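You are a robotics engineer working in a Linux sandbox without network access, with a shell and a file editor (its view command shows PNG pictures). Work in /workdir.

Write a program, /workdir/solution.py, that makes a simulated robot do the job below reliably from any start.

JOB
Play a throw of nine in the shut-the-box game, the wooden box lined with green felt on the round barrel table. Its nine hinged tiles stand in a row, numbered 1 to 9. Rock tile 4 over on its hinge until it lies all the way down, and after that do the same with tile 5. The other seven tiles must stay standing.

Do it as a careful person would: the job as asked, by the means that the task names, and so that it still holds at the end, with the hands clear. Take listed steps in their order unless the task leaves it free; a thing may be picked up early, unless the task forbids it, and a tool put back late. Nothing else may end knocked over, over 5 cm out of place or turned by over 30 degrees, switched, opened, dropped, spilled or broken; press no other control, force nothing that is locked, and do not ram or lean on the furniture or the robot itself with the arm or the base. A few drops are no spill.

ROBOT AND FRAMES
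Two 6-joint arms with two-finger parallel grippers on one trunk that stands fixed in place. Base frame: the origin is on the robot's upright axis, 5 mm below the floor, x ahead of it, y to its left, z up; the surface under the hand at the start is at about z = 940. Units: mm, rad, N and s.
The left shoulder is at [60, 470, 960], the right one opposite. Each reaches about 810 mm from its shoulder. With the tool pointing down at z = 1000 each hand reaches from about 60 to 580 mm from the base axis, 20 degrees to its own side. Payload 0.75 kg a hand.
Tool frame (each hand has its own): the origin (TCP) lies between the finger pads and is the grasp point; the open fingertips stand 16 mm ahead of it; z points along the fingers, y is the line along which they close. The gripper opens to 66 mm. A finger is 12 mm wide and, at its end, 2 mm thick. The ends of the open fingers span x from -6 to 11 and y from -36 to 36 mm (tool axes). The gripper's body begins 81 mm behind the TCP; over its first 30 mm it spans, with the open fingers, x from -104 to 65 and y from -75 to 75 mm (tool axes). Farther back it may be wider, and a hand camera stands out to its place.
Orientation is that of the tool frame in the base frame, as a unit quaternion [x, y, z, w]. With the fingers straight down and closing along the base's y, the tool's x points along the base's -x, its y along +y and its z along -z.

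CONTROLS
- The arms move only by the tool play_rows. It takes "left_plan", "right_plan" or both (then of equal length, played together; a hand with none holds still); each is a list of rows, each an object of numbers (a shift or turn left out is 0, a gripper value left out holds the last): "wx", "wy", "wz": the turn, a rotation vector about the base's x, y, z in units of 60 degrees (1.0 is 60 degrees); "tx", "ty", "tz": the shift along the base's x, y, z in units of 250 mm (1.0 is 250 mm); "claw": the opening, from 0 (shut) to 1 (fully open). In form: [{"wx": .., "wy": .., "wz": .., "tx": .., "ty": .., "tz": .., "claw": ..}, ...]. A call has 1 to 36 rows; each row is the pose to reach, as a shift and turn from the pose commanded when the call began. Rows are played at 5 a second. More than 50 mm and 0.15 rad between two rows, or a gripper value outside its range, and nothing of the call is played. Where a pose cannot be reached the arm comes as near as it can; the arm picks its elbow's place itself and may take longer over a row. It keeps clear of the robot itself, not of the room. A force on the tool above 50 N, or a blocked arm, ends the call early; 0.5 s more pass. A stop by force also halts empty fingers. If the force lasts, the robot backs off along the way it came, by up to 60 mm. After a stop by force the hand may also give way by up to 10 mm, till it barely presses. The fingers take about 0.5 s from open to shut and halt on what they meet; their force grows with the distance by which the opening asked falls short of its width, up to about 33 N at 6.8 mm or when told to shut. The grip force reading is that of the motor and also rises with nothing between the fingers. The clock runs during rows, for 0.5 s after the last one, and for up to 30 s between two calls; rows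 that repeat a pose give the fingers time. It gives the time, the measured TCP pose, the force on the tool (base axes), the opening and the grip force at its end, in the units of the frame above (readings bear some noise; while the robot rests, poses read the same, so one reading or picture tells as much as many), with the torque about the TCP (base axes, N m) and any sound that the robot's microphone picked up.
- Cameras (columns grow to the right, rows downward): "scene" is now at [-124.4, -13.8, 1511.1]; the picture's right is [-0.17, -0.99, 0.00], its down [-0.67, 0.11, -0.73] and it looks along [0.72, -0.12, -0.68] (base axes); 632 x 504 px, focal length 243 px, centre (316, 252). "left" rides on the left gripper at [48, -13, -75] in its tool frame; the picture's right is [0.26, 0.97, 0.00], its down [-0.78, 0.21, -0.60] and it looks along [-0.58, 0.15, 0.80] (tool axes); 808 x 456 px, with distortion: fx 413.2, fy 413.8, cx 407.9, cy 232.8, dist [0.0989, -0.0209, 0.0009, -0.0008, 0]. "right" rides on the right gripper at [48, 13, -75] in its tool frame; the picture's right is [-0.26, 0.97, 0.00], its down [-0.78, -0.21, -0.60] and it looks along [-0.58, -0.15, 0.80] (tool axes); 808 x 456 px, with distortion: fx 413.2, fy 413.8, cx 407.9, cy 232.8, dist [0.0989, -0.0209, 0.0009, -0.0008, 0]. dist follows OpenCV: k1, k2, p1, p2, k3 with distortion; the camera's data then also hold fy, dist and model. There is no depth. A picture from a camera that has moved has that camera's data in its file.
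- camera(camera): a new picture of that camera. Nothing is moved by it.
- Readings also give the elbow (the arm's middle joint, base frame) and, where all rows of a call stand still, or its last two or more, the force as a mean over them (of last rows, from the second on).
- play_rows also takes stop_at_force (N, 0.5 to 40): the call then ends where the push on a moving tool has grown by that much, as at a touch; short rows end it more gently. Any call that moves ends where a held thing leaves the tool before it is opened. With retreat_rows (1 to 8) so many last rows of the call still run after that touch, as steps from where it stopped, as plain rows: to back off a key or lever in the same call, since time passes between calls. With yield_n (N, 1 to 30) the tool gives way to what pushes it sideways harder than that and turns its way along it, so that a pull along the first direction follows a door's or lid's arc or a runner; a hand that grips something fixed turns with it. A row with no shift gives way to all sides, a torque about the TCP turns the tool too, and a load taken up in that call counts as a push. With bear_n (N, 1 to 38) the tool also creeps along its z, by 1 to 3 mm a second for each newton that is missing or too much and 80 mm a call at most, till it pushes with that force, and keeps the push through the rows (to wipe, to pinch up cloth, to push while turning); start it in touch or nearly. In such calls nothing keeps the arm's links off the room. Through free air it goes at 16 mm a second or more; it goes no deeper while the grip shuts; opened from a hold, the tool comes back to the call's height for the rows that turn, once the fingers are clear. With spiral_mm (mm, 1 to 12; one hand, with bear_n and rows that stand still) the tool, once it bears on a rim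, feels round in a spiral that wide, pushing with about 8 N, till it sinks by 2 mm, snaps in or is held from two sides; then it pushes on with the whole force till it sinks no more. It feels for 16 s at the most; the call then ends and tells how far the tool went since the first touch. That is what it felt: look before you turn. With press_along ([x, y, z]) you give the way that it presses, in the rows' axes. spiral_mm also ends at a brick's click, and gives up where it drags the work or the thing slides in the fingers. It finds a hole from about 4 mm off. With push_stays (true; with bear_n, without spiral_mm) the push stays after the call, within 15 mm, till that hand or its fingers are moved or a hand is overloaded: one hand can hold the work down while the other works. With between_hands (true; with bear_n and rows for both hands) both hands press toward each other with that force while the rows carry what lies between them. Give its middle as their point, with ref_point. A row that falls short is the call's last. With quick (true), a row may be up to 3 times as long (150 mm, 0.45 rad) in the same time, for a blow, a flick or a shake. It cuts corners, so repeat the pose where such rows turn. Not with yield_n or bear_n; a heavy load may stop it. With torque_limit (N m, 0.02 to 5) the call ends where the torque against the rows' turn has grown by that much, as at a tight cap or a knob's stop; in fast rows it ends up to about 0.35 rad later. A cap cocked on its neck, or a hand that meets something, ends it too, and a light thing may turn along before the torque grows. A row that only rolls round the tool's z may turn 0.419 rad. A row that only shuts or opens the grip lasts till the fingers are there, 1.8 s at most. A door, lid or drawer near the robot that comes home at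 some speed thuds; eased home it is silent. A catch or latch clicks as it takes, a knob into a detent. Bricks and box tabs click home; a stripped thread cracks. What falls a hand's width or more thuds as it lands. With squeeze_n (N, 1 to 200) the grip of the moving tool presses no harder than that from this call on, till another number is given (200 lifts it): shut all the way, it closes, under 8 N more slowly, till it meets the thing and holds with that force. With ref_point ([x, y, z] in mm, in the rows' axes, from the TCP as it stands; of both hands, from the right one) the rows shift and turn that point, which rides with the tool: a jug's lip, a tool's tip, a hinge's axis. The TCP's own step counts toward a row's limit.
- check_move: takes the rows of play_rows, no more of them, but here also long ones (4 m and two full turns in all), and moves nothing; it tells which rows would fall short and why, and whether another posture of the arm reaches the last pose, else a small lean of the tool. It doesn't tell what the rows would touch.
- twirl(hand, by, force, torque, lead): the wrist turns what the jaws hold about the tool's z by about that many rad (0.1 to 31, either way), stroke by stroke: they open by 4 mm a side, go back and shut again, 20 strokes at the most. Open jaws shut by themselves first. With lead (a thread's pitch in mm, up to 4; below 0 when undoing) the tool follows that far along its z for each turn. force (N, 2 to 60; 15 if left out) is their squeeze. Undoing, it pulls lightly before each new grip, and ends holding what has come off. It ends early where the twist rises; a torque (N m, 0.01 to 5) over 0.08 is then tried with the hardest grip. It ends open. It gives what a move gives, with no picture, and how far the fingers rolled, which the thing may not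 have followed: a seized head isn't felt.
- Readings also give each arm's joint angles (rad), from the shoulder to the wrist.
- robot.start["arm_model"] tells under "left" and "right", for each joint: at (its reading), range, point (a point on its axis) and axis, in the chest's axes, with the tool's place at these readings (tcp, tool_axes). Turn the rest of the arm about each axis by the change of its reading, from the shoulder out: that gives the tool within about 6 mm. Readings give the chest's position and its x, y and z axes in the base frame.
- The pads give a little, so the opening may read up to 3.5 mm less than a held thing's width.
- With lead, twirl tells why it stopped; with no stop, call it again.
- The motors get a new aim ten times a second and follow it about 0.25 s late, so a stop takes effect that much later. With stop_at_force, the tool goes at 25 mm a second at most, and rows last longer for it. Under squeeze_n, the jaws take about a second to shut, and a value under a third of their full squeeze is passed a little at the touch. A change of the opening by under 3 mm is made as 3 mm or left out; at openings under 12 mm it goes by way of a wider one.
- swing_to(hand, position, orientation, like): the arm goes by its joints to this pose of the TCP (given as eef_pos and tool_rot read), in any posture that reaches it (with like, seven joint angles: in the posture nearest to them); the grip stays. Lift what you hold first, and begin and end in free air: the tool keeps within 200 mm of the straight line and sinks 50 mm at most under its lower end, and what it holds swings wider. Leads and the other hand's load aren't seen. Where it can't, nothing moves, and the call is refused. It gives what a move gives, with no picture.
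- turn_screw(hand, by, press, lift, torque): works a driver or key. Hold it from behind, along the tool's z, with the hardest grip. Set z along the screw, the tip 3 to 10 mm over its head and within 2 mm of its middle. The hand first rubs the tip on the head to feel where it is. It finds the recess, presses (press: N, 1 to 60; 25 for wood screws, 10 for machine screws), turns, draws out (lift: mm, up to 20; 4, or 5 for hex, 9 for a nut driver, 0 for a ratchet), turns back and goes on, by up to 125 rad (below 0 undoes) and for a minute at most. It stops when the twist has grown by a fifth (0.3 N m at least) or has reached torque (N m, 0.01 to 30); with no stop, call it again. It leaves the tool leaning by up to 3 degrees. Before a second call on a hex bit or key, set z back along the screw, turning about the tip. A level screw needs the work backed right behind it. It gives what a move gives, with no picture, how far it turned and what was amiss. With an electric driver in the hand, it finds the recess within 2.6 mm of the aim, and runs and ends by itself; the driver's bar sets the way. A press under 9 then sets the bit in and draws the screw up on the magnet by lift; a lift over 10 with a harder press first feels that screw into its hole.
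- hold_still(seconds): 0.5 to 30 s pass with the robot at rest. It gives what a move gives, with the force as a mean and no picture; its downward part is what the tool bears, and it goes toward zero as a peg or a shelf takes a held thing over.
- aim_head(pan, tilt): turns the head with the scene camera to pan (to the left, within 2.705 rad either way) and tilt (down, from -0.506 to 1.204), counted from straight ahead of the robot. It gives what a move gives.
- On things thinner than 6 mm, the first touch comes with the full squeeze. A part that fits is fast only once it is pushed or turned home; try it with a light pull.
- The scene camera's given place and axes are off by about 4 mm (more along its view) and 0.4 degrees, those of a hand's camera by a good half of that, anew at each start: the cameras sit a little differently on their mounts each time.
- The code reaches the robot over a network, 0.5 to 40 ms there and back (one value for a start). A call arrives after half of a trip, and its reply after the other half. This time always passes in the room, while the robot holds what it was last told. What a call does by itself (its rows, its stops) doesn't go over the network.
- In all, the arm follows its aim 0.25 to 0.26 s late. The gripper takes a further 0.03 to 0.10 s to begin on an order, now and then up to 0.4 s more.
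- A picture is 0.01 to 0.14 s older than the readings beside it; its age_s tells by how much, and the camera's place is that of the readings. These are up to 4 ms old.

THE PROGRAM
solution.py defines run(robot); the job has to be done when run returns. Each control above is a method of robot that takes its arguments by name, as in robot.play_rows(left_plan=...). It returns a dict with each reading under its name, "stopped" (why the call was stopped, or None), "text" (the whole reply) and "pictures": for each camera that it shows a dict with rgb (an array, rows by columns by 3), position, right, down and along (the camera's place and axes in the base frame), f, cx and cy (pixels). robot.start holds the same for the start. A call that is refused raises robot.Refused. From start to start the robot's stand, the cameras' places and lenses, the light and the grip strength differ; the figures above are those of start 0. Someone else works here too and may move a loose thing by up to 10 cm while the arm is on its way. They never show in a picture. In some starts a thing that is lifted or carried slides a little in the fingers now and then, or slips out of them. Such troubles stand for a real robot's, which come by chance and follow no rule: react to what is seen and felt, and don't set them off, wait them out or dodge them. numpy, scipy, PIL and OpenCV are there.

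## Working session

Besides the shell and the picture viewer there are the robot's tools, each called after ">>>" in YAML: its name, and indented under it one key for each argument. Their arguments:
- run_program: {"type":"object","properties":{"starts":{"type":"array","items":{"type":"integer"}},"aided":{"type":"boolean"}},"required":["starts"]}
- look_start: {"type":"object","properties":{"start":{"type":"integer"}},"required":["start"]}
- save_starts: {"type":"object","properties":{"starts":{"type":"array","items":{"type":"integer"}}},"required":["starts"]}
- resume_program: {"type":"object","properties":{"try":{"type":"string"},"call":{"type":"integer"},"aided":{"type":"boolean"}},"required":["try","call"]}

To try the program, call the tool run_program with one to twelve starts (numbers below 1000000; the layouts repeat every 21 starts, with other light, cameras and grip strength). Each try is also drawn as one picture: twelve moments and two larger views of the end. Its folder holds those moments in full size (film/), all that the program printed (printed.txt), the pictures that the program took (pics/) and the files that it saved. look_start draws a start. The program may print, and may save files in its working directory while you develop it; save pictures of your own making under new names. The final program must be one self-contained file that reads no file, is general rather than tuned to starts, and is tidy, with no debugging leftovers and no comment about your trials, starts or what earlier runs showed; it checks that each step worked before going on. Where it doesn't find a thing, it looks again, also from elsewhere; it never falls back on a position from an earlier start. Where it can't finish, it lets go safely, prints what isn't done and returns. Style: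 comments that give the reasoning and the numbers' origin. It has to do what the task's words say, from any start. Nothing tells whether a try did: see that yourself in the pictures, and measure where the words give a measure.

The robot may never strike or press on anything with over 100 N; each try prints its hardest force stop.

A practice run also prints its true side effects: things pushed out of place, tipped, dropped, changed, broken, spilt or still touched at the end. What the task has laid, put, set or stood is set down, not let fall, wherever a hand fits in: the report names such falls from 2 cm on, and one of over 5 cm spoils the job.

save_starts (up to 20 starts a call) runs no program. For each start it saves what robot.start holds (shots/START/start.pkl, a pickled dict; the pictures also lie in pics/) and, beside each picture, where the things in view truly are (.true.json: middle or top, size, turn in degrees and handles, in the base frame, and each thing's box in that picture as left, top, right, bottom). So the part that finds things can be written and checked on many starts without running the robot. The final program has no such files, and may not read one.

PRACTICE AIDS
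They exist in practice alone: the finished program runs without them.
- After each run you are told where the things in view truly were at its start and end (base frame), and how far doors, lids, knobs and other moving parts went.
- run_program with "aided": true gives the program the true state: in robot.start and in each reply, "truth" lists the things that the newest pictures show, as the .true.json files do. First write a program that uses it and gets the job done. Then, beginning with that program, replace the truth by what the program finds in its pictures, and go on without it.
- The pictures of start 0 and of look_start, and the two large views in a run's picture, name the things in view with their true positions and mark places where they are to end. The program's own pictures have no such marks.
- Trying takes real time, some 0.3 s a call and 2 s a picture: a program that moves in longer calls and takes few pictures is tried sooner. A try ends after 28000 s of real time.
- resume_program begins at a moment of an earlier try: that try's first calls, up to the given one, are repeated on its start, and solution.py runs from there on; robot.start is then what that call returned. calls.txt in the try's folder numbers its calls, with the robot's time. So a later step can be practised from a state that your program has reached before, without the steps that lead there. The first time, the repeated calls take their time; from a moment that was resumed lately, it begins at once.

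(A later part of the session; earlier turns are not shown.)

>>> run_program:
  starts: [0,5,7,9,14,16]
  aided: true

```text
start 0: the program ran to its end; ended at 255 s after 182 calls; force stops 0; side effects: none; picture: runs/009_start0/film.png
truly, at the start (base frame, mm): number four tile middle [567.0, -62.0, 982.0], turned to -0.0 degrees (shut 0.0, open 105.0); number five tile middle [600.0, -65.0, 982.0], turned to -0.0 degrees (shut 0.0, open 105.0); number one tile middle [465.0, -53.0, 982.0], turned to -0.0 degrees (shut 0.0, open 105.0); number two tile middle [499.0, -56.0, 982.0], turned to -0.0 degrees (shut 0.0, open 105.0); number three tile middle [533.0, -59.0, 982.0], turned to -0.0 degrees (shut 0.0, open 105.0); die middle [550.0, -179.0, 956.0], turned -160.0 degrees; cork coaster middle [434.0, 204.0, 942.0], turned 175.0 degrees; dice game middle [594.0, -132.0, 955.0], turned -5.0 degrees; number six tile middle [634.0, -69.0, 982.0], turned to -0.0 degrees (shut 0.0, open 105.0); die middle [641.0, -167.0, 956.0], turned -120.0 degrees; number seven tile middle [668.0, -72.0, 982.0], turned to -0.0 degrees (shut 0.0, open 105.0)
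truly, at the end (base frame, mm): number four tile middle [577.0, -104.0, 964.0], turned to 105.0 degrees (shut 0.0, open 105.0); number five tile middle [611.0, -109.0, 964.0], turned to 105.0 degrees (shut 0.0, open 105.0); cork coaster middle [434.0, 204.0, 942.0], turned 175.0 degrees; number one tile middle [480.0, -63.0, 982.0], turned to -0.0 degrees (shut 0.0, open 105.0)
truly, parts that move: number four tile turns from 0 (shut) to 105 (open) degrees: -0 at the start, -0 to 105 on the way, 105 at the end; number five tile turns from 0 (shut) to 105 (open) degrees: -0 at the start, -0 to 105 on the way, 105 at the end; number one tile turns from 0 (shut) to 105 (open) degrees: -0 at the start, -0 to -0 on the way, -0 at the end; number two tile turns from 0 (shut) to 105 (open) degrees: -0 at the start, -0 to -0 on the way, -0 at the end; number three tile turns from 0 (shut) to 105 (open) degrees: -0 at the start, -0 to -0 on the way, -0 at the end; number six tile turns from 0 (shut) to 105 (open) degrees: -0 at the start, -0 to -0 on the way, -0 at the end; number seven tile turns from 0 (shut) to 105 (open) degrees: -0 at the start, -0 to -0 on the way, -0 at the end; number eight tile turns from 0 (shut) to 105 (open) degrees: -0 at the start, -0 to -0 on the way, -0 at the end
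ip [ 1.7 35.4 42.6] w 0.0 F [18. 16. 12.] q 0.621 1.002  {4: 105.0, 5: 84.6} ([606.0, -147.0], -8.0)
LOOK 37 right OK ev 86 share 0.61 doff [-6.5  0.6 -4.1] off [-4.2 11.7 -6. ] twist [0.6 2.  1. ] tip [-4.9 35.9 38.1] {5: 87.0} {4: 105.0, 5: 84.6} ([606.0, -147.0], -8.0) 2.0s
    r d [  5.3 -10.   -2.2] tip [ 4.1 22.8 32. ] w 0.0 F [17. 14. 10.] q 0.614 1.037  {4: 105.0, 5: 101.3} ([606.0, -147.0], -8.0)
    r d [-2.5  1.  -6.8] tip [ 4.1 22.2 29.3] w 0.0 F [19. 13. 12.] q 0.602 1.073  {4: 105.0, 5: 105.0} ([606.0, -147.0], -8.0)
    r d [-2.3  1.7 -6.5] tip [ 3.4 21.4 29.7] w 0.0 F [19. 12. 13.] q 0.593 1.093  {4: 105.0, 5: 105.0} ([606.0, -147.0], -8.0)
LOOK 38 right OK ev 86 share 0.65 doff [ 0.   1.  -0.5] off [-4.1 12.7 -6.5] twist [0.4 2.3 1.3] tip [ 3.6 22.4 28.9] {5: 96.5} {4: 105.0, 5: 105.0} ([606.0, -147.0], -8.0) 1.8s
    r d [-1.7  1.5 -6.9] tip [ 3.3 22.5 29. ] w 0.0 F [3. 1. 9.] q 0.593 1.093  {4: 105.0, 5: 105.0} ([606.0, -147.0], -8.0)
    r d [-0.9 -0.5 19.9] tip [ 1.4 21.4 29.1] w 0.0 F [15.  9.  5.] q 0.592 1.089  {4: 105.0, 5: 105.0} ([606.0, -147.0], -8.0)
    r d [ 0.9  0.3 19.7] tip [ 1.1 20.2 29.5] w 0.0 F [22. 14.  2.] q 0.588 1.093  {4: 105.0, 5: 105.0} ([606.0, -147.0], -8.0)
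    r d [ 1.3  1.4 19.3] tip [ 2.3 21.9 42.3] w 0.0 F [ 2. -0. -6.] q 0.572 1.091  {4: 105.0, 5: 105.0} ([606.0, -147.0], -8.0)
    r d [0.4 0.2 6.6] tip [ 3.1 22.7 48.8] w 0.0 F [ 9.  5. -2.] q 0.567 1.086  {4: 105.0, 5: 105.0} ([606.0, -147.0], -8.0)
    r d [-4.5 -2.7 49.5] tip [ 2.2 22.2 98.7] w 0.0 F [ 2.  2. -8.] q 0.501 1.068  {4: 105.0, 5: 105.0} ([606.0, -147.0], -8.0)
== survey right
    r d [-145.7  -20.5   17.3] tip [-142.1  -13.4  131. ] w 0.0 F [15. 11.  4.] q 0.18 1.33  {4: 105.0, 5: 105.0} ([606.0, -147.0], -8.0)
    r d [ -2.5  -1.2 -15.9] tip [-148.8  -15.5  117.5] w 0.0 F [10. 10.  4.] q 0.18 1.363  {4: 105.0, 5: 105.0} ([606.0, -147.0], -8.0)
    r d [0 0 0] tip [-148.8  -15.7  117.2] w 65.7 F [12. 10.  4.] q 0.18 1.365  {4: 105.0, 5: 105.0} ([606.0, -147.0], -8.0)
LOOK 39 right OK ev 282 share 0.73 doff [ 3.2 -8.6  1.8] off [-1.7  3.9 -4.8] twist [0.  1.2 0.3] tip [-145.7  -24.4  119.1] {4: 106.0, 5: 106.0} {4: 105.0, 5: 105.0} ([606.0, -147.0], -8.0) 2.1s
== park
    l d [  0.8  -1.6 -29.1] tip [-379.9  505.2  206.8] w 0.0 F [10. -5. 12.] q -0.401 1.606  {4: 105.0, 5: 105.0} ([606.0, -147.0], -8.0)
    r d [-175.8 -254.2   80.9] tip [-301.6 -293.3  216.7] w 65.7 F [8. 4. 6.] q -0.36 1.546  {4: 105.0, 5: 105.0} ([606.0, -147.0], -8.0)

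start 5: the program ran to its end; ended at 246 s after 171 calls; force stops 0; side effects: none; picture: runs/009_start5/film.png
truly, at the start (base frame, mm): number four tile middle [494.0, 15.0, 971.0], turned to -0.0 degrees (shut 0.0, open 105.0); number five tile middle [528.0, 13.0, 971.0], turned to -0.0 degrees (shut 0.0, open 105.0); number one tile middle [392.0, 22.0, 971.0], turned to -0.0 degrees (shut 0.0, open 105.0); number two tile middle [426.0, 20.0, 971.0], turned to -0.0 degrees (shut 0.0, open 105.0); number three tile middle [460.0, 17.0, 971.0], turned to -0.0 degrees (shut 0.0, open 105.0); cork coaster middle [354.0, 277.0, 931.0], turned 176.0 degrees; die middle [480.0, -101.0, 946.0], turned -159.0 degrees; dice game middle [523.0, -54.0, 945.0], turned -4.0 degrees; number six tile middle [561.0, 11.0, 971.0], turned to -0.0 degrees (shut 0.0, open 105.0); die middle [571.0, -87.0, 946.0], turned -119.0 degrees; number seven tile middle [595.0, 9.0, 971.0], turned to -0.0 degrees (shut 0.0, open 105.0); number eight tile middle [629.0, 7.0, 971.0], turned to -0.0 degrees (shut 0.0, open 105.0); table menu middle [597.0, 312.0, 1008.0], turned -154.0 degrees; number nine tile middle [663.0, 4.0, 971.0], turned to -0.0 degrees (shut 0.0, open 105.0)
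truly, at the end (base frame, mm): number four tile middle [494.0, -21.0, 953.0], turned to 105.0 degrees (shut 0.0, open 105.0); number five tile middle [528.0, -24.0, 953.0], turned to 105.0 degrees (shut 0.0, open 105.0); cork coaster middle [354.0, 277.0, 931.0], turned 176.0 degrees; table menu middle [597.0, 312.0, 1008.0], turned -154.0 degrees; die middle [482.0, -108.0, 946.0], turned -159.0 degrees; number one tile middle [395.0, 14.0, 971.0], turned to -0.0 degrees (shut 0.0, open 105.0); number two tile middle [429.0, 12.0, 971.0], turned to -0.0 degrees (shut 0.0, open 105.0); number three tile middle [463.0, 9.0, 971.0], turned to -0.0 degrees (shut 0.0, open 105.0)
truly, parts that move: number four tile turns from 0 (shut) to 105 (open) degrees: -0 at the start, -0 to 105 on the way, 105 at the end; number five tile turns from 0 (shut) to 105 (open) degrees: -0 at the start, -0 to 105 on the way, 105 at the end; number one tile turns from 0 (shut) to 105 (open) degrees: -0 at the start, -0 to -0 on the way, -0 at the end; number two tile turns from 0 (shut) to 105 (open) degrees: -0 at the start, -0 to -0 on the way, -0 at the end; number three tile turns from 0 (shut) to 105 (open) degrees: -0 at the start, -0 to -0 on the way, -0 at the end; number six tile turns from 0 (shut) to 105 (open) degrees: -0 at the start, -0 to -0 on the way, -0 at the end; number seven tile turns from 0 (shut) to 105 (open) degrees: -0 at the start, -0 to -0 on the way, -0 at the end; number eight tile turns from 0 (shut) to 105 (open) degrees: -0 at the start, -0 to -0 on the way, -0 at the end
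 w 0.0 F [17. 18.  7.] q 0.585 1.098  {4: 105.0, 5: 81.2} ([526.0, -63.0], -4.0)
LOOK 36 right OK ev 67 share 0.57 doff [-0.4  1.1 -0.2] off [-16.2  13.   10.3] twist [ 1.9  2.1 -0.3] tip [ 7.3 28.7 46.5] {5: 81.0} {4: 105.0, 5: 81.4} ([526.0, -63.0], -4.0) 1.7s
    r d [-5.7 -0.2 -7.3] tip [ 5.  26.4 40. ] w 0.0 F [16. 16.  6.] q 0.572 1.14  {4: 105.0, 5: 91.0} ([526.0, -63.0], -4.0)
    r d [-3.4 -0.5 -6.6] tip [ 1.2 24.8 34.8] w 0.0 F [ 9. 10.  2.] q 0.564 1.169  {4: 105.0, 5: 98.4} ([526.0, -63.0], -4.0)
    r d [ 0.2 -0.5 -6.9] tip [ 1.7 23.3 30.4] w 0.0 F [14. 13.  5.] q 0.564 1.185  {4: 105.0, 5: 104.6} ([526.0, -63.0], -4.0)
LOOK 37 right OK ev 94 share 0.69 doff [ 2.1 -2.5 -0.4] off [-14.2  10.3   9.9] twist [ 2.3  1.6 -1.1] tip [ 4.  20.7 30.4] {5: 106.0} {4: 105.0, 5: 104.6} ([526.0, -63.0], -4.0) 1.7s
    r d [-2.3  3.  -7.2] tip [ 3.8 20.9 29.6] w 0.0 F [10.  9. 11.] q 0.562 1.192  {4: 105.0, 5: 105.0} ([526.0, -63.0], -4.0)
    r d [-2.1  2.8 -7.2] tip [ 3.9 21.3 29.7] w 0.0 F [ 8.  5. 14.] q 0.559 1.199  {4: 105.0, 5: 105.0} ([526.0, -63.0], -4.0)
    r d [-0.8 -0.7 19.9] tip [ 1.6 23.2 29.9] w 0.0 F [ 1.  0. -3.] q 0.557 1.203  {4: 105.0, 5: 105.0} ([526.0, -63.0], -4.0)
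    r d [ 1.3 -2.7 19.7] tip [ 1.9 22.5 35.5] w 0.0 F [14. 12. -2.] q 0.548 1.203  {4: 105.0, 5: 105.0} ([526.0, -63.0], -4.0)
    r d [ 1.2 -1.9 14.1] tip [ 3.4 20.1 47.2] w 0.0 F [ 8.  9. -5.] q 0.529 1.203  {4: 105.0, 5: 105.0} ([526.0, -63.0], -4.0)
    r d [-3.9 -3.6 49.5] tip [ 2.3 17.9 96. ] w 0.0 F [ 6.  6. -4.] q 0.457 1.196  {4: 105.0, 5: 105.0} ([526.0, -63.0], -4.0)
== survey right
    r d [-145.7  -19.7   19.8] tip [-142.4  -13.5  130.3] w 0.0 F [12. 16.  4.] q 0.218 1.333  {4: 105.0, 5: 105.0} ([526.0, -63.0], -4.0)
    r d [ -2.   -1.4 -15.3] tip [-148.2  -15.9  115.1] w 0.0 F [ 9. 17.  5.] q 0.215 1.377  {4: 105.0, 5: 105.0} ([526.0, -63.0], -4.0)
    r d [0 0 0] tip [-148.7  -16.   114.8] w 65.6 F [ 2.  5. -3.] q 0.215 1.377  {4: 105.0, 5: 105.0} ([526.0, -63.0], -4.0)
LOOK 38 right OK ev 311 share 0.77 doff [-6.4  2.6 -5.4] off [-20.5  13.3   4.5] twist [1.9 2.9 0.3] tip [-155.   -13.5  109.5] {4: 106.0, 5: 106.0, 7: 2.0, 9: 1.5} {4: 105.0, 5: 105.0} ([526.0, -63.0], -4.0) 2.2s
== park
    l d [-0.1 -2.3 -0.5] tip [-265.3  429.9  201. ] w 0.0 F [11. -4. 10.] q -0.325 1.621  {4: 105.0, 5: 105.0} ([526.0, -63.0], -4.0)
    r d [ -73.3 -350.7   89.9] tip [-209.  -368.2  211.5] w 65.6 F [ 3.  2. -7.] q -0.312 1.555  {4: 105.0, 5: 105.0} ([526.0, -63.0], -4.0)

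start 7: the program ran to its end; ended at 239 s after 164 calls; force stops 0; side effects: none; picture: runs/009_start7/film.png
truly, at the start (base frame, mm): number four tile middle [593.0, 23.0, 985.0], turned to -0.0 degrees (shut 0.0, open 105.0); number five tile middle [627.0, 25.0, 985.0], turned to -0.0 degrees (shut 0.0, open 105.0); number one tile middle [492.0, 16.0, 985.0], turned to -0.0 degrees (shut 0.0, open 105.0); cork coaster middle [421.0, 265.0, 944.0], turned -176.0 degrees; number two tile middle [526.0, 18.0, 985.0], turned to -0.0 degrees (shut 0.0, open 105.0); number three tile middle [559.0, 21.0, 985.0], turned to -0.0 degrees (shut 0.0, open 105.0); die middle [595.0, -94.0, 959.0], turned -151.0 degrees; dice game middle [632.0, -42.0, 958.0], turned 4.0 degrees; number six tile middle [661.0, 27.0, 985.0], turned to -0.0 degrees (shut 0.0, open 105.0)
truly, at the end (base frame, mm): number four tile middle [596.0, -3.0, 967.0], turned to 105.0 degrees (shut 0.0, open 105.0); number five tile middle [630.0, -1.0, 967.0], turned to 105.0 degrees (shut 0.0, open 105.0); cork coaster middle [421.0, 265.0, 944.0], turned -176.0 degrees; table menu middle [657.0, 331.0, 1021.0], turned -146.0 degrees
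truly, parts that move: number four tile turns from 0 (shut) to 105 (open) degrees: -0 at the start, -0 to 105 on the way, 105 at the end; number five tile turns from 0 (shut) to 105 (open) degrees: -0 at the start, -0 to 105 on the way, 105 at the end; number one tile turns from 0 (shut) to 105 (open) degrees: -0 at the start, -0 to -0 on the way, -0 at the end; number two tile turns from 0 (shut) to 105 (open) degrees: -0 at the start, -0 to -0 on the way, -0 at the end; number three tile turns from 0 (shut) to 105 (open) degrees: -0 at the start, -0 to -0 on the way, -0 at the end; number six tile turns from 0 (shut) to 105 (open) degrees: -0 at the start, -0 to -0 on the way, -0 at the end; number seven tile turns from 0 (shut) to 105 (open) degrees: -0 at the start, -0 to -0 on the way, -0 at the end; number eight tile turns from 0 (shut) to 105 (open) degrees: -0 at the start, -0 to -0 on the way, -0 at the end
 -3.6] tip [ 2.4 24.5 39.7] w 0.0 F [-24. -15.  -2.] q 0.819 0.771  {4: 105.0, 5: 91.4} ([632.0, -40.0], 4.0)
LOOK 34 right OK ev 104 share 0.51 doff [ 0.5 -0.5 -0.7] off [ 2.  11.2 -5.8] twist [-5.8 -5.1  2.8] tip [ 2.8 24.4 39.1] {5: 93.0} {4: 105.0, 5: 91.4} ([632.0, -40.0], 4.0) 1.8s
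    r d [-1.4  0.8 -7.3] tip [ 3.5 23.9 32.6] w 0.0 F [8. 7. 8.] q 0.819 0.792  {4: 105.0, 5: 100.2} ([632.0, -40.0], 4.0)
    r d [-1.8  0.1 -6.2] tip [ 3.  22.1 29.7] w 0.0 F [-8. -6.  3.] q 0.819 0.799  {4: 105.0, 5: 105.0} ([632.0, -40.0], 4.0)
    r d [-1.4  1.4 -6.4] tip [ 2.5 23.2 29.6] w 0.0 F [-6. -4.  8.] q 0.819 0.799  {4: 105.0, 5: 105.0} ([632.0, -40.0], 4.0)
LOOK 35 right OK ev 157 share 0.62 doff [-0.3 -0.2 -0.2] off [ 1.8 11.  -6. ] twist [-5.4 -5.3  3. ] tip [ 2.1 23.2 29.4] {5: 106.0} {4: 105.0, 5: 105.0} ([632.0, -40.0], 4.0) 1.7s
    r d [-0.5  0.5 -6.1] tip [ 1.7 23.7 29.3] w 0.0 F [-20. -12.   4.] q 0.824 0.785  {4: 105.0, 5: 105.0} ([632.0, -40.0], 4.0)
    r d [-0.7 -0.5 19.8] tip [ 1.2 23.7 29.5] w 0.0 F [9. 8. 7.] q 0.824 0.782  {4: 105.0, 5: 105.0} ([632.0, -40.0], 4.0)
    r d [-0.2 -0.5 19.5] tip [ 1.4 23.6 29.6] w 0.0 F [-2. -2. -4.] q 0.822 0.787  {4: 105.0, 5: 105.0} ([632.0, -40.0], 4.0)
    r d [-0.4 -0.4 19.5] tip [ 0.7 23.5 33.8] w 0.0 F [12. 10. -3.] q 0.817 0.784  {4: 105.0, 5: 105.0} ([632.0, -40.0], 4.0)
    r d [ 0.3 -0.2 15.3] tip [ 1.5 23.9 48.4] w 0.0 F [10.  7. -2.] q 0.801 0.778  {4: 105.0, 5: 105.0} ([632.0, -40.0], 4.0)
    r d [-3.6 -2.7 49.3] tip [ 1.2 23.  97.5] w 0.0 F [-1. -1. -9.] q 0.754 0.742  {4: 105.0, 5: 105.0} ([632.0, -40.0], 4.0)
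== survey right
    r d [-137.3  -41.8   19.8] tip [-143.7  -14.5  132.1] w 0.0 F [10.  8.  1.] q 0.473 0.885  {4: 105.0, 5: 105.0} ([632.0, -40.0], 4.0)
    r d [ -0.9  -0.4 -17.1] tip [-146.6  -15.8  115.6] w 0.0 F [19. 18.  8.] q 0.471 0.932  {4: 105.0, 5: 105.0} ([632.0, -40.0], 4.0)
    r d [0 0 0] tip [-146.8  -15.5  114.7] w 65.9 F [17. 16.  6.] q 0.469 0.937  {4: 105.0, 5: 105.0} ([632.0, -40.0], 4.0)
LOOK 36 right OK ev 311 share 0.79 doff [ 5.9 -6.4  0.6] off [ 8.1  5.  -5.4] twist [-4.3 -4.9  3.2] tip [-141.2  -21.8  115.1] {4: 106.0, 5: 106.0, 7: 1.5} {4: 105.0, 5: 105.0} ([632.0, -40.0], 4.0) 2.2s
== park
    l d [  2.   -2.  -29.8] tip [-341.   464.5  201.5] w 0.0 F [10. -4. 11.] q -0.384 1.602  {4: 105.0, 5: 105.0} ([632.0, -40.0], 4.0)
    r d [-220.8 -329.1   84.8] tip [-386.4 -336.8  225.9] w 65.9 F [9. 5. 8.] q -0.382 1.529  {4: 105.0, 5: 105.0} ([632.0, -40.0], 4.0)

start 9: the program ran to its end; ended at 236 s after 163 calls; force stops 0; side effects: none; picture: runs/009_start9/film.png
truly, at the start (base frame, mm): number four tile middle [519.0, -6.0, 970.0], turned to -0.0 degrees (shut 0.0, open 105.0); number five tile middle [553.0, -7.0, 970.0], turned to -0.0 degrees (shut 0.0, open 105.0); number one tile middle [417.0, -3.0, 970.0], turned to -0.0 degrees (shut 0.0, open 105.0); cork coaster middle [371.0, 251.0, 929.0], turned 178.0 degrees; number two tile middle [451.0, -4.0, 970.0], turned to -0.0 degrees (shut 0.0, open 105.0); number three tile middle [485.0, -5.0, 970.0], turned to -0.0 degrees (shut 0.0, open 105.0); die middle [509.0, -123.0, 944.0], turned -157.0 degrees; dice game middle [551.0, -74.0, 943.0], turned -2.0 degrees; number six tile middle [587.0, -8.0, 970.0], turned to -0.0 degrees (shut 0.0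, open 105.0); die middle [600.0, -106.0, 944.0], turned -117.0 degrees; number seven tile middle [621.0, -9.0, 970.0], turned to -0.0 degrees (shut 0.0, open 105.0); table menu middle [612.0, 294.0, 1006.0], turned -152.0 degrees; number eight tile middle [655.0, -10.0, 970.0], turned to -0.0 degrees (shut 0.0, open 105.0)
truly, at the end (base frame, mm): number four tile middle [519.0, -37.0, 952.0], turned to 105.0 degrees (shut 0.0, open 105.0); number five tile middle [553.0, -38.0, 952.0], turned to 105.0 degrees (shut 0.0, open 105.0); cork coaster middle [371.0, 251.0, 929.0], turned 178.0 degrees; table menu middle [612.0, 294.0, 1006.0], turned -152.0 degrees; die middle [512.0, -127.0, 944.0], turned -156.0 degrees; number one tile middle [417.0, -8.0, 970.0], turned to -0.0 degrees (shut 0.0, open 105.0)
truly, parts that move: number four tile turns from 0 (shut) to 105 (open) degrees: -0 at the start, -0 to 105 on the way, 105 at the end; number five tile turns from 0 (shut) to 105 (open) degrees: -0 at the start, -0 to 105 on the way, 105 at the end; number one tile turns from 0 (shut) to 105 (open) degrees: -0 at the start, -0 to -0 on the way, -0 at the end; number two tile turns from 0 (shut) to 105 (open) degrees: -0 at the start, -0 to -0 on the way, -0 at the end; number three tile turns from 0 (shut) to 105 (open) degrees: -0 at the start, -0 to -0 on the way, -0 at the end; number six tile turns from 0 (shut) to 105 (open) degrees: -0 at the start, -0 to -0 on the way, -0 at the end; number seven tile turns from 0 (shut) to 105 (open) degrees: -0 at the start, -0 to -0 on the way, -0 at the end; number eight tile turns from 0 (shut) to 105 (open) degrees: -0 at the start, -0 to -0 on the way, -0 at the end
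3.3 27.1 38.7] w 0.0 F [19. 18.  5.] q 0.602 1.086  {4: 105.0, 5: 91.8} ([552.0, -77.0], -1.0)
LOOK 34 right OK ev 71 share 0.59 doff [-0.7  0.1 -1.1] off [-2.2  4.4  7.6] twist [-1.9 -1.8  0.5] tip [ 2.7 27.1 37.9] {5: 93.0} {4: 105.0, 5: 91.8} ([552.0, -77.0], -1.0) 1.8s
    r d [-1.2 -1.9 -6.1] tip [ 2.1 23.7 31.8] w 0.0 F [20. 18.  5.] q 0.595 1.119  {4: 105.0, 5: 101.6} ([552.0, -77.0], -1.0)
    r d [-0.7  0.1 -6.3] tip [ 2.6 23.  29.6] w 0.0 F [15. 13.  4.] q 0.583 1.157  {4: 105.0, 5: 105.0} ([552.0, -77.0], -1.0)
    r d [-0.9  0.8 -6.3] tip [ 1.3 22.5 29.7] w 0.0 F [-3. -3.  0.] q 0.583 1.154  {4: 105.0, 5: 105.0} ([552.0, -77.0], -1.0)
LOOK 35 right OK ev 74 share 0.57 doff [-0.1  0.1 -0.5] off [-2.3  4.5  7.1] twist [-1.9 -1.9  0.5] tip [ 1.3 22.7 29.7] {5: 106.0} {4: 105.0, 5: 105.0} ([552.0, -77.0], -1.0) 1.8s
    r d [ 0.3  1.  -6.4] tip [ 1.5 22.8 29.1] w 0.0 F [9. 7. 9.] q 0.583 1.155  {4: 105.0, 5: 105.0} ([552.0, -77.0], -1.0)
    r d [-0.8 -0.7 19.9] tip [ 1.5 22.8 29.2] w 0.0 F [16. 14.  2.] q 0.583 1.155  {4: 105.0, 5: 105.0} ([552.0, -77.0], -1.0)
    r d [-0.8 -0.7 19.8] tip [ 0.5 22.2 39. ] w 0.0 F [19. 16.  0.] q 0.565 1.155  {4: 105.0, 5: 105.0} ([552.0, -77.0], -1.0)
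    r d [ 0.4  0.  10. ] tip [ 0.3 22.  45. ] w 0.0 F [ 7.  7. -5.] q 0.557 1.154  {4: 105.0, 5: 105.0} ([552.0, -77.0], -1.0)
    r d [-3.8 -3.2 49.5] tip [ 0.5 21.5 94.6] w 0.0 F [ 0.  1. -8.] q 0.49 1.136  {4: 105.0, 5: 105.0} ([552.0, -77.0], -1.0)
== survey right
    r d [-142.7  -30.2   21.2] tip [-144.3  -17.2  133.4] w 0.0 F [10. 11.  1.] q 0.173 1.379  {4: 105.0, 5: 105.0} ([552.0, -77.0], -1.0)
    r d [ -0.2   2.4 -18.4] tip [-146.8  -15.9  129.5] w 0.0 F [4. 6. 7.] q 0.173 1.389  {4: 105.0, 5: 105.0} ([552.0, -77.0], -1.0)
    r d [  2.    1.1 -14.5] tip [-147.2  -14.3  118.9] w 0.0 F [-1.  0.  4.] q 0.18 1.412  {4: 105.0, 5: 105.0} ([552.0, -77.0], -1.0)
    r d [0 0 0] tip [-146.8  -14.5  118.5] w 66.0 F [-1. -1.  3.] q 0.18 1.412  {4: 105.0, 5: 105.0} ([552.0, -77.0], -1.0)
LOOK 36 right OK ev 291 share 0.76 doff [ 1.8 -0.4  0.9] off [-0.4  4.   8. ] twist [-1.5 -1.8  0.7] tip [-144.9  -15.3  119.9] {4: 106.0, 5: 106.0, 7: 1.5} {4: 105.0, 5: 105.0} ([552.0, -77.0], -1.0) 2.1s
== park
    l d [ 1.6 -2.7 -0. ] tip [-293.   471.3  202.7] w 0.0 F [4. 0. 2.] q -0.386 1.653  {4: 105.0, 5: 105.0} ([552.0, -77.0], -1.0)
    r d [-126.9 -311.1   80.6] tip [-268.4 -325.8  199.2] w 66.0 F [12.  6.  8.] q -0.367 1.662  {4: 105.0, 5: 105.0} ([552.0, -77.0], -1.0)

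start 14: the program ran to its end; ended at 251 s after 179 calls; force stops 0; side effects: none; picture: runs/009_start14/film.png
truly, at the start (base frame, mm): number four tile middle [514.0, 61.0, 970.0], turned to -0.0 degrees (shut 0.0, open 105.0); number five tile middle [548.0, 64.0, 970.0], turned to -0.0 degrees (shut 0.0, open 105.0); number one tile middle [413.0, 52.0, 970.0], turned to -0.0 degrees (shut 0.0, open 105.0); number two tile middle [447.0, 55.0, 970.0], turned to -0.0 degrees (shut 0.0, open 105.0); cork coaster middle [337.0, 299.0, 930.0], turned -175.0 degrees; number three tile middle [480.0, 58.0, 970.0], turned to -0.0 degrees (shut 0.0, open 105.0); die middle [519.0, -56.0, 944.0], turned -150.0 degrees; dice game middle [554.0, -2.0, 943.0], turned 5.0 degrees; number six tile middle [582.0, 67.0, 970.0], turned to -0.0 degrees (shut 0.0, open 105.0); die middle [607.0, -28.0, 944.0], turned -110.0 degrees; number seven tile middle [616.0, 70.0, 970.0], turned to -0.0 degrees (shut 0.0, open 105.0); number eight tile middle [650.0, 73.0, 970.0], turned to -0.0 degrees (shut 0.0, open 105.0); table menu middle [571.0, 370.0, 1006.0], turned -145.0 degrees
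truly, at the end (base frame, mm): number four tile middle [519.0, 29.0, 952.0], turned to 105.0 degrees (shut 0.0, open 105.0); number five tile middle [553.0, 31.0, 952.0], turned to 105.0 degrees (shut 0.0, open 105.0); cork coaster middle [337.0, 299.0, 930.0], turned -175.0 degrees; table menu middle [571.0, 370.0, 1006.0], turned -145.0 degrees; number one tile middle [415.0, 49.0, 970.0], turned to -0.0 degrees (shut 0.0, open 105.0); number two tile middle [449.0, 52.0, 970.0], turned to -0.0 degrees (shut 0.0, open 105.0); number three tile middle [483.0, 54.0, 970.0], turned to -0.0 degrees (shut 0.0, open 105.0)
truly, parts that move: number four tile turns from 0 (shut) to 105 (open) degrees: -0 at the start, -0 to 105 on the way, 105 at the end; number five tile turns from 0 (shut) to 105 (open) degrees: -0 at the start, -0 to 105 on the way, 105 at the end; number one tile turns from 0 (shut) to 105 (open) degrees: -0 at the start, -0 to -0 on the way, -0 at the end; number two tile turns from 0 (shut) to 105 (open) degrees: -0 at the start, -0 to -0 on the way, -0 at the end; number three tile turns from 0 (shut) to 105 (open) degrees: -0 at the start, -0 to -0 on the way, -0 at the end; number six tile turns from 0 (shut) to 105 (open) degrees: -0 at the start, -0 to -0 on the way, -0 at the end; number seven tile turns from 0 (shut) to 105 (open) degrees: -0 at the start, -0 to -0 on the way, -0 at the end; number eight tile turns from 0 (shut) to 105 (open) degrees: -0 at the start, -0 to -0 on the way, -0 at the end
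} ([556.0, -8.0], 4.0) 1.7s
    r d [ 3.1 -3.8 -5.1] tip [ 3.2 32.  47.4] w 0.0 F [-20. -13.   2.] q 0.752 0.831  {4: 105.0, 5: 76.3} ([556.0, -8.0], 4.0)
    r d [-1.3 -2.5 -5.7] tip [11.1 20.2 41.5] w 0.0 F [ 5.  8. 10.] q 0.754 0.84  {4: 105.0, 5: 90.6} ([556.0, -8.0], 4.0)
    r d [-9.6  4.5 -9.2] tip [10.5 15.9 32.1] w 0.0 F [12. 12. 11.] q 0.756 0.857  {4: 105.0, 5: 102.7} ([556.0, -8.0], 4.0)
LOOK 38 right OK ev 90 share 0.56 doff [-1.6 -0.5 -0.1] off [ 7.7 -5.9  0.1] twist [-0.2  4.4 -0.9] tip [ 9.2 15.5 32.1] {5: 104.0} {4: 105.0, 5: 102.7} ([556.0, -8.0], 4.0) 1.9s
    r d [-8.   7.6 -8.4] tip [ 8.6 15.5 29.7] w 0.0 F [ 4. -4. 10.] q 0.757 0.862  {4: 105.0, 5: 105.0} ([556.0, -8.0], 4.0)
    r d [-7.3  7.5 -7.6] tip [ 8.4 15.7 29.7] w 0.0 F [ -8. -18.   6.] q 0.764 0.846  {4: 105.0, 5: 105.0} ([556.0, -8.0], 4.0)
    r d [-7.2  7.2 -7.6] tip [ 8.6 16.  29.8] w 0.0 F [-10. -26.  10.] q 0.766 0.843  {4: 105.0, 5: 105.0} ([556.0, -8.0], 4.0)
    r d [-0.7 -0.7 19.8] tip [-4.4 29.7 28.8] w 0.0 F [12.  5. 11.] q 0.763 0.85  {4: 105.0, 5: 105.0} ([556.0, -8.0], 4.0)
    r d [ 13.  -13.2  20.8] tip [-11.9  35.   28.1] w 0.0 F [-6. -3. -3.] q 0.759 0.855  {4: 105.0, 5: 105.0} ([556.0, -8.0], 4.0)
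    r d [ 20.6 -17.8  21.4] tip [13.   7.8 30.5] w 0.0 F [ 0.  0. -5.] q 0.754 0.86  {4: 105.0, 5: 105.0} ([556.0, -8.0], 4.0)
    r d [-5.6  7.1 19.1] tip [11.6 13.  45.8] w 0.0 F [-3. -5. -9.] q 0.754 0.82  {4: 105.0, 5: 105.0} ([556.0, -8.0], 4.0)
    r d [-3.3 -3.2 49.5] tip [ 9.5 13.8 93. ] w 0.0 F [-2. -1. -9.] q 0.693 0.812  {4: 105.0, 5: 105.0} ([556.0, -8.0], 4.0)
== survey right
    r d [-147.6  -36.1   23.3] tip [-141.8  -11.7  132.3] w 0.0 F [15. 19.  8.] q 0.394 1.033  {4: 105.0, 5: 105.0} ([556.0, -8.0], 4.0)
    r d [ -2.5  -3.3 -17.2] tip [-147.9  -15.7  115.7] w 0.0 F [15. 21.  9.] q 0.389 1.086  {4: 105.0, 5: 105.0} ([556.0, -8.0], 4.0)
    r d [0 0 0] tip [-149.   -14.8  115.9] w 66.1 F [10. 16.  3.] q 0.387 1.086  {4: 105.0, 5: 105.0} ([556.0, -8.0], 4.0)
LOOK 39 right OK ev 312 share 0.76 doff [-1.9 -1.6  1.9] off [ 5.9 -7.6  1.9] twist [-0.6  4.5 -0.7] tip [-150.8  -16.7  117.9] {4: 106.0, 5: 106.0, 7: 2.0, 8: 1.5, 9: 1.5} {4: 105.0, 5: 105.0} ([556.0, -8.0], 4.0) 2.4s
== park
    l d [ 2.7 -1.5  1. ] tip [-259.4  424.4  201.8] w 0.0 F [ 2.  0. -0.] q -0.405 1.676  {4: 105.0, 5: 105.0} ([556.0, -8.0], 4.0)
    r d [-129.8 -369.3   82.8] tip [-311.9 -376.3  222.7] w 66.1 F [6. 4. 2.] q -0.374 1.562  {4: 105.0, 5: 105.0} ([556.0, -8.0], 4.0)

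start 16: the program crashed; ended at 297 s after 213 calls; force stops 1, the hardest at 50 N; side effects: dice box was pushed out of place; dice box is still touched; dice box four was not taken as far as it goes; dice box five was not taken as far as it goes; picture: runs/009_start16/film.png
truly, at the start (base frame, mm): number four tile middle [586.0, -42.0, 982.0], turned to -0.0 degrees (shut 0.0, open 105.0); number five tile middle [620.0, -43.0, 982.0], turned to -0.0 degrees (shut 0.0, open 105.0); number one tile middle [484.0, -40.0, 982.0], turned to -0.0 degrees (shut 0.0, open 105.0); cork coaster middle [436.0, 214.0, 941.0], turned 179.0 degrees; number two tile middle [518.0, -41.0, 982.0], turned to -0.0 degrees (shut 0.0, open 105.0); number three tile middle [552.0, -42.0, 982.0], turned to -0.0 degrees (shut 0.0, open 105.0); die middle [577.0, -159.0, 956.0], turned -156.0 degrees; dice game middle [619.0, -110.0, 955.0], turned -1.0 degrees; number six tile middle [654.0, -44.0, 982.0], turned to -0.0 degrees (shut 0.0, open 105.0); die middle [668.0, -142.0, 956.0], turned -116.0 degrees; number seven tile middle [688.0, -45.0, 982.0], turned to -0.0 degrees (shut 0.0, open 105.0)
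truly, at the end (base frame, mm): number four tile middle [607.0, -152.0, 983.0], turned to 27.8 degrees (shut 0.0, open 105.0); number five tile middle [640.0, -139.0, 982.0], turned to 0.0 degrees (shut 0.0, open 105.0); die middle [610.0, -259.0, 956.0], turned -151.0 degrees; dice game middle [645.0, -206.0, 955.0], turned 5.0 degrees; die middle [699.0, -232.0, 956.0], turned -111.0 degrees; number one tile middle [504.0, -150.0, 982.0], turned to 0.5 degrees (shut 0.0, open 105.0); number two tile middle [538.0, -147.0, 982.0], turned to -0.0 degrees (shut 0.0, open 105.0); number three tile middle [572.0, -144.0, 982.0], turned to 0.2 degrees (shut 0.0, open 105.0); number six tile middle [674.0, -136.0, 982.0], turned to 0.0 degrees (shut 0.0, open 105.0); number seven tile middle [708.0, -133.0, 982.0], turned to 0.0 degrees (shut 0.0, open 105.0); number eight tile middle [742.0, -131.0, 982.0], turned to 0.0 degrees (shut 0.0, open 105.0); number nine tile middle [776.0, -128.0, 982.0], turned to 0.0 degrees (shut 0.0, open 105.0); cork coaster middle [436.0, 214.0, 941.0], turned 179.0 degrees; table menu middle [678.0, 258.0, 1018.0], turned -151.0 degrees; cork coaster middle [794.0, 125.0, 941.0], turned 179.0 degrees
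truly, parts that move: number four tile turns from 0 (shut) to 105 (open) degrees: -0 at the start, -0 to 27.8 on the way, 27.8 at the end; number five tile turns from 0 (shut) to 105 (open) degrees: -0 at the start, -0 to -0 on the way, 0 at the end; number one tile turns from 0 (shut) to 105 (open) degrees: -0 at the start, -0 to 0.5 on the way, 0.5 at the end; number two tile turns from 0 (shut) to 105 (open) degrees: -0 at the start, -0 to -0 on the way, -0 at the end; number three tile turns from 0 (shut) to 105 (open) degrees: -0 at the start, -0 to 0.2 on the way, 0.2 at the end; number six tile turns from 0 (shut) to 105 (open) degrees: -0 at the start, -0 to -0 on the way, 0 at the end; number seven tile turns from 0 (shut) to 105 (open) degrees: -0 at the start, -0 to -0 on the way, 0 at the end; number eight tile turns from 0 (shut) to 105 (open) degrees: -0 at the start, -0 to -0 on the way, 0 at the end
F [-16.  -6.  -5.] q 0.26 1.368  {1: 0.5, 3: 0.2, 4: 27.8} ([645.0, -205.0], 5.0)
LOOK 49 right OK ev 68 share 0.81 doff [-0.  -6.  -0.6] off [-24.3 104.4   0.1] twist [-1.8  1.6 -6.3] tip [ -73.9 -102.6   89.5] {} {1: 0.5, 3: 0.2, 4: 27.8} ([645.0, -205.0], 5.0) 1.3s
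    r d [ 29.3   6.9 -39.4] tip [-46.7 -95.5  49.6] w 66.0 F [-18.  -6.  -2.] q 0.384 1.309  {1: 0.5, 3: 0.2, 4: 27.8} ([645.0, -205.0], 5.0)
LOOK 50 right OK ev 74 share 0.78 doff [-2.  -7.4  2.5] off [-26.4  97.    2.6] twist [-1.3  3.1 -6.3] tip [ -48.5 -102.7   52.2] {} {1: 0.5, 3: 0.2, 4: 27.8} ([645.0, -205.0], 5.0) 1.4s
    r d [0 0 0] tip [ -47.5 -102.4   52.7] w 36.0 F [-12.  -4.  -0.] q 0.387 1.302  {1: 0.5, 3: 0.2, 4: 27.8} ([645.0, -205.0], 5.0)
    r d [ 17.6   7.  -36.7] tip [-31.  -96.2  14.9] w 36.0 F [-17.  -6.  -2.] q 0.471 1.293  {1: 0.5, 3: 0.2, 4: 27.8} ([645.0, -205.0], 5.0)
    r d [0 0 0] tip [-30.1 -95.2  15.3] w 10.8 F [-21.  -8.  -0.] q 0.476 1.286  {1: 0.5, 3: 0.2, 4: 27.8} ([645.0, -206.0], 5.0)
== survey left
    l d [ 205.5 -366.1  -98. ] tip [-137.9  145.    98.5] w 0.0 F [-14.  17.  -4.] q 0.585 0.93  {1: 0.5, 3: 0.2, 4: 27.8} ([645.0, -206.0], 5.0)
    l d [0 0 0] tip [-138.1  143.    99.4] w 65.8 F [-15.  18.  -7.] q 0.586 0.929  {1: 0.5, 3: 0.2, 4: 27.8} ([645.0, -206.0], 5.0)
LOOK 51 left OK ev 208 share 0.61 doff [ 7.6 50.2 -3.4] off [ -5.8 110.9  -0.1] twist [-0.7  1.  -5.6] tip [-130.5  193.1   96. ] {4: 29.5} {1: 0.5, 3: 0.2, 4: 27.8} ([645.0, -206.0], 5.0) 2.1s
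== tip_over 5
Traceback (most recent call last):
  File "solution.py", line 770, in run
    try: _run(_Proxy(robot))
         ~~~~^^^^^^^^^^^^^^^
  File "solution.py", line 717, in run
    Game(robot).play()
    ~~~~~~~~~~~~~~~~^^
  File "solution.py", line 705, in play
    self.tip_over(tile)
    ~~~~~~~~~~~~~^^^^^^
  File "solution.py", line 748, in w
    print('==',name,*[getattr(x,'side',x) for x in a]); return f(self,*a,**k)
                                                               ~^^^^^^^^^^^^^
  File "solution.py", line 636, in tip_over
    tilt = arm.least_tilt(self.to_base([x, end, 60]), heading, 42)
  File "solution.py", line 487, in least_tilt
    raise Trouble(f"the {self.side} arm does not reach that far")
<run_path>.Trouble: the left arm does not reach that far
```

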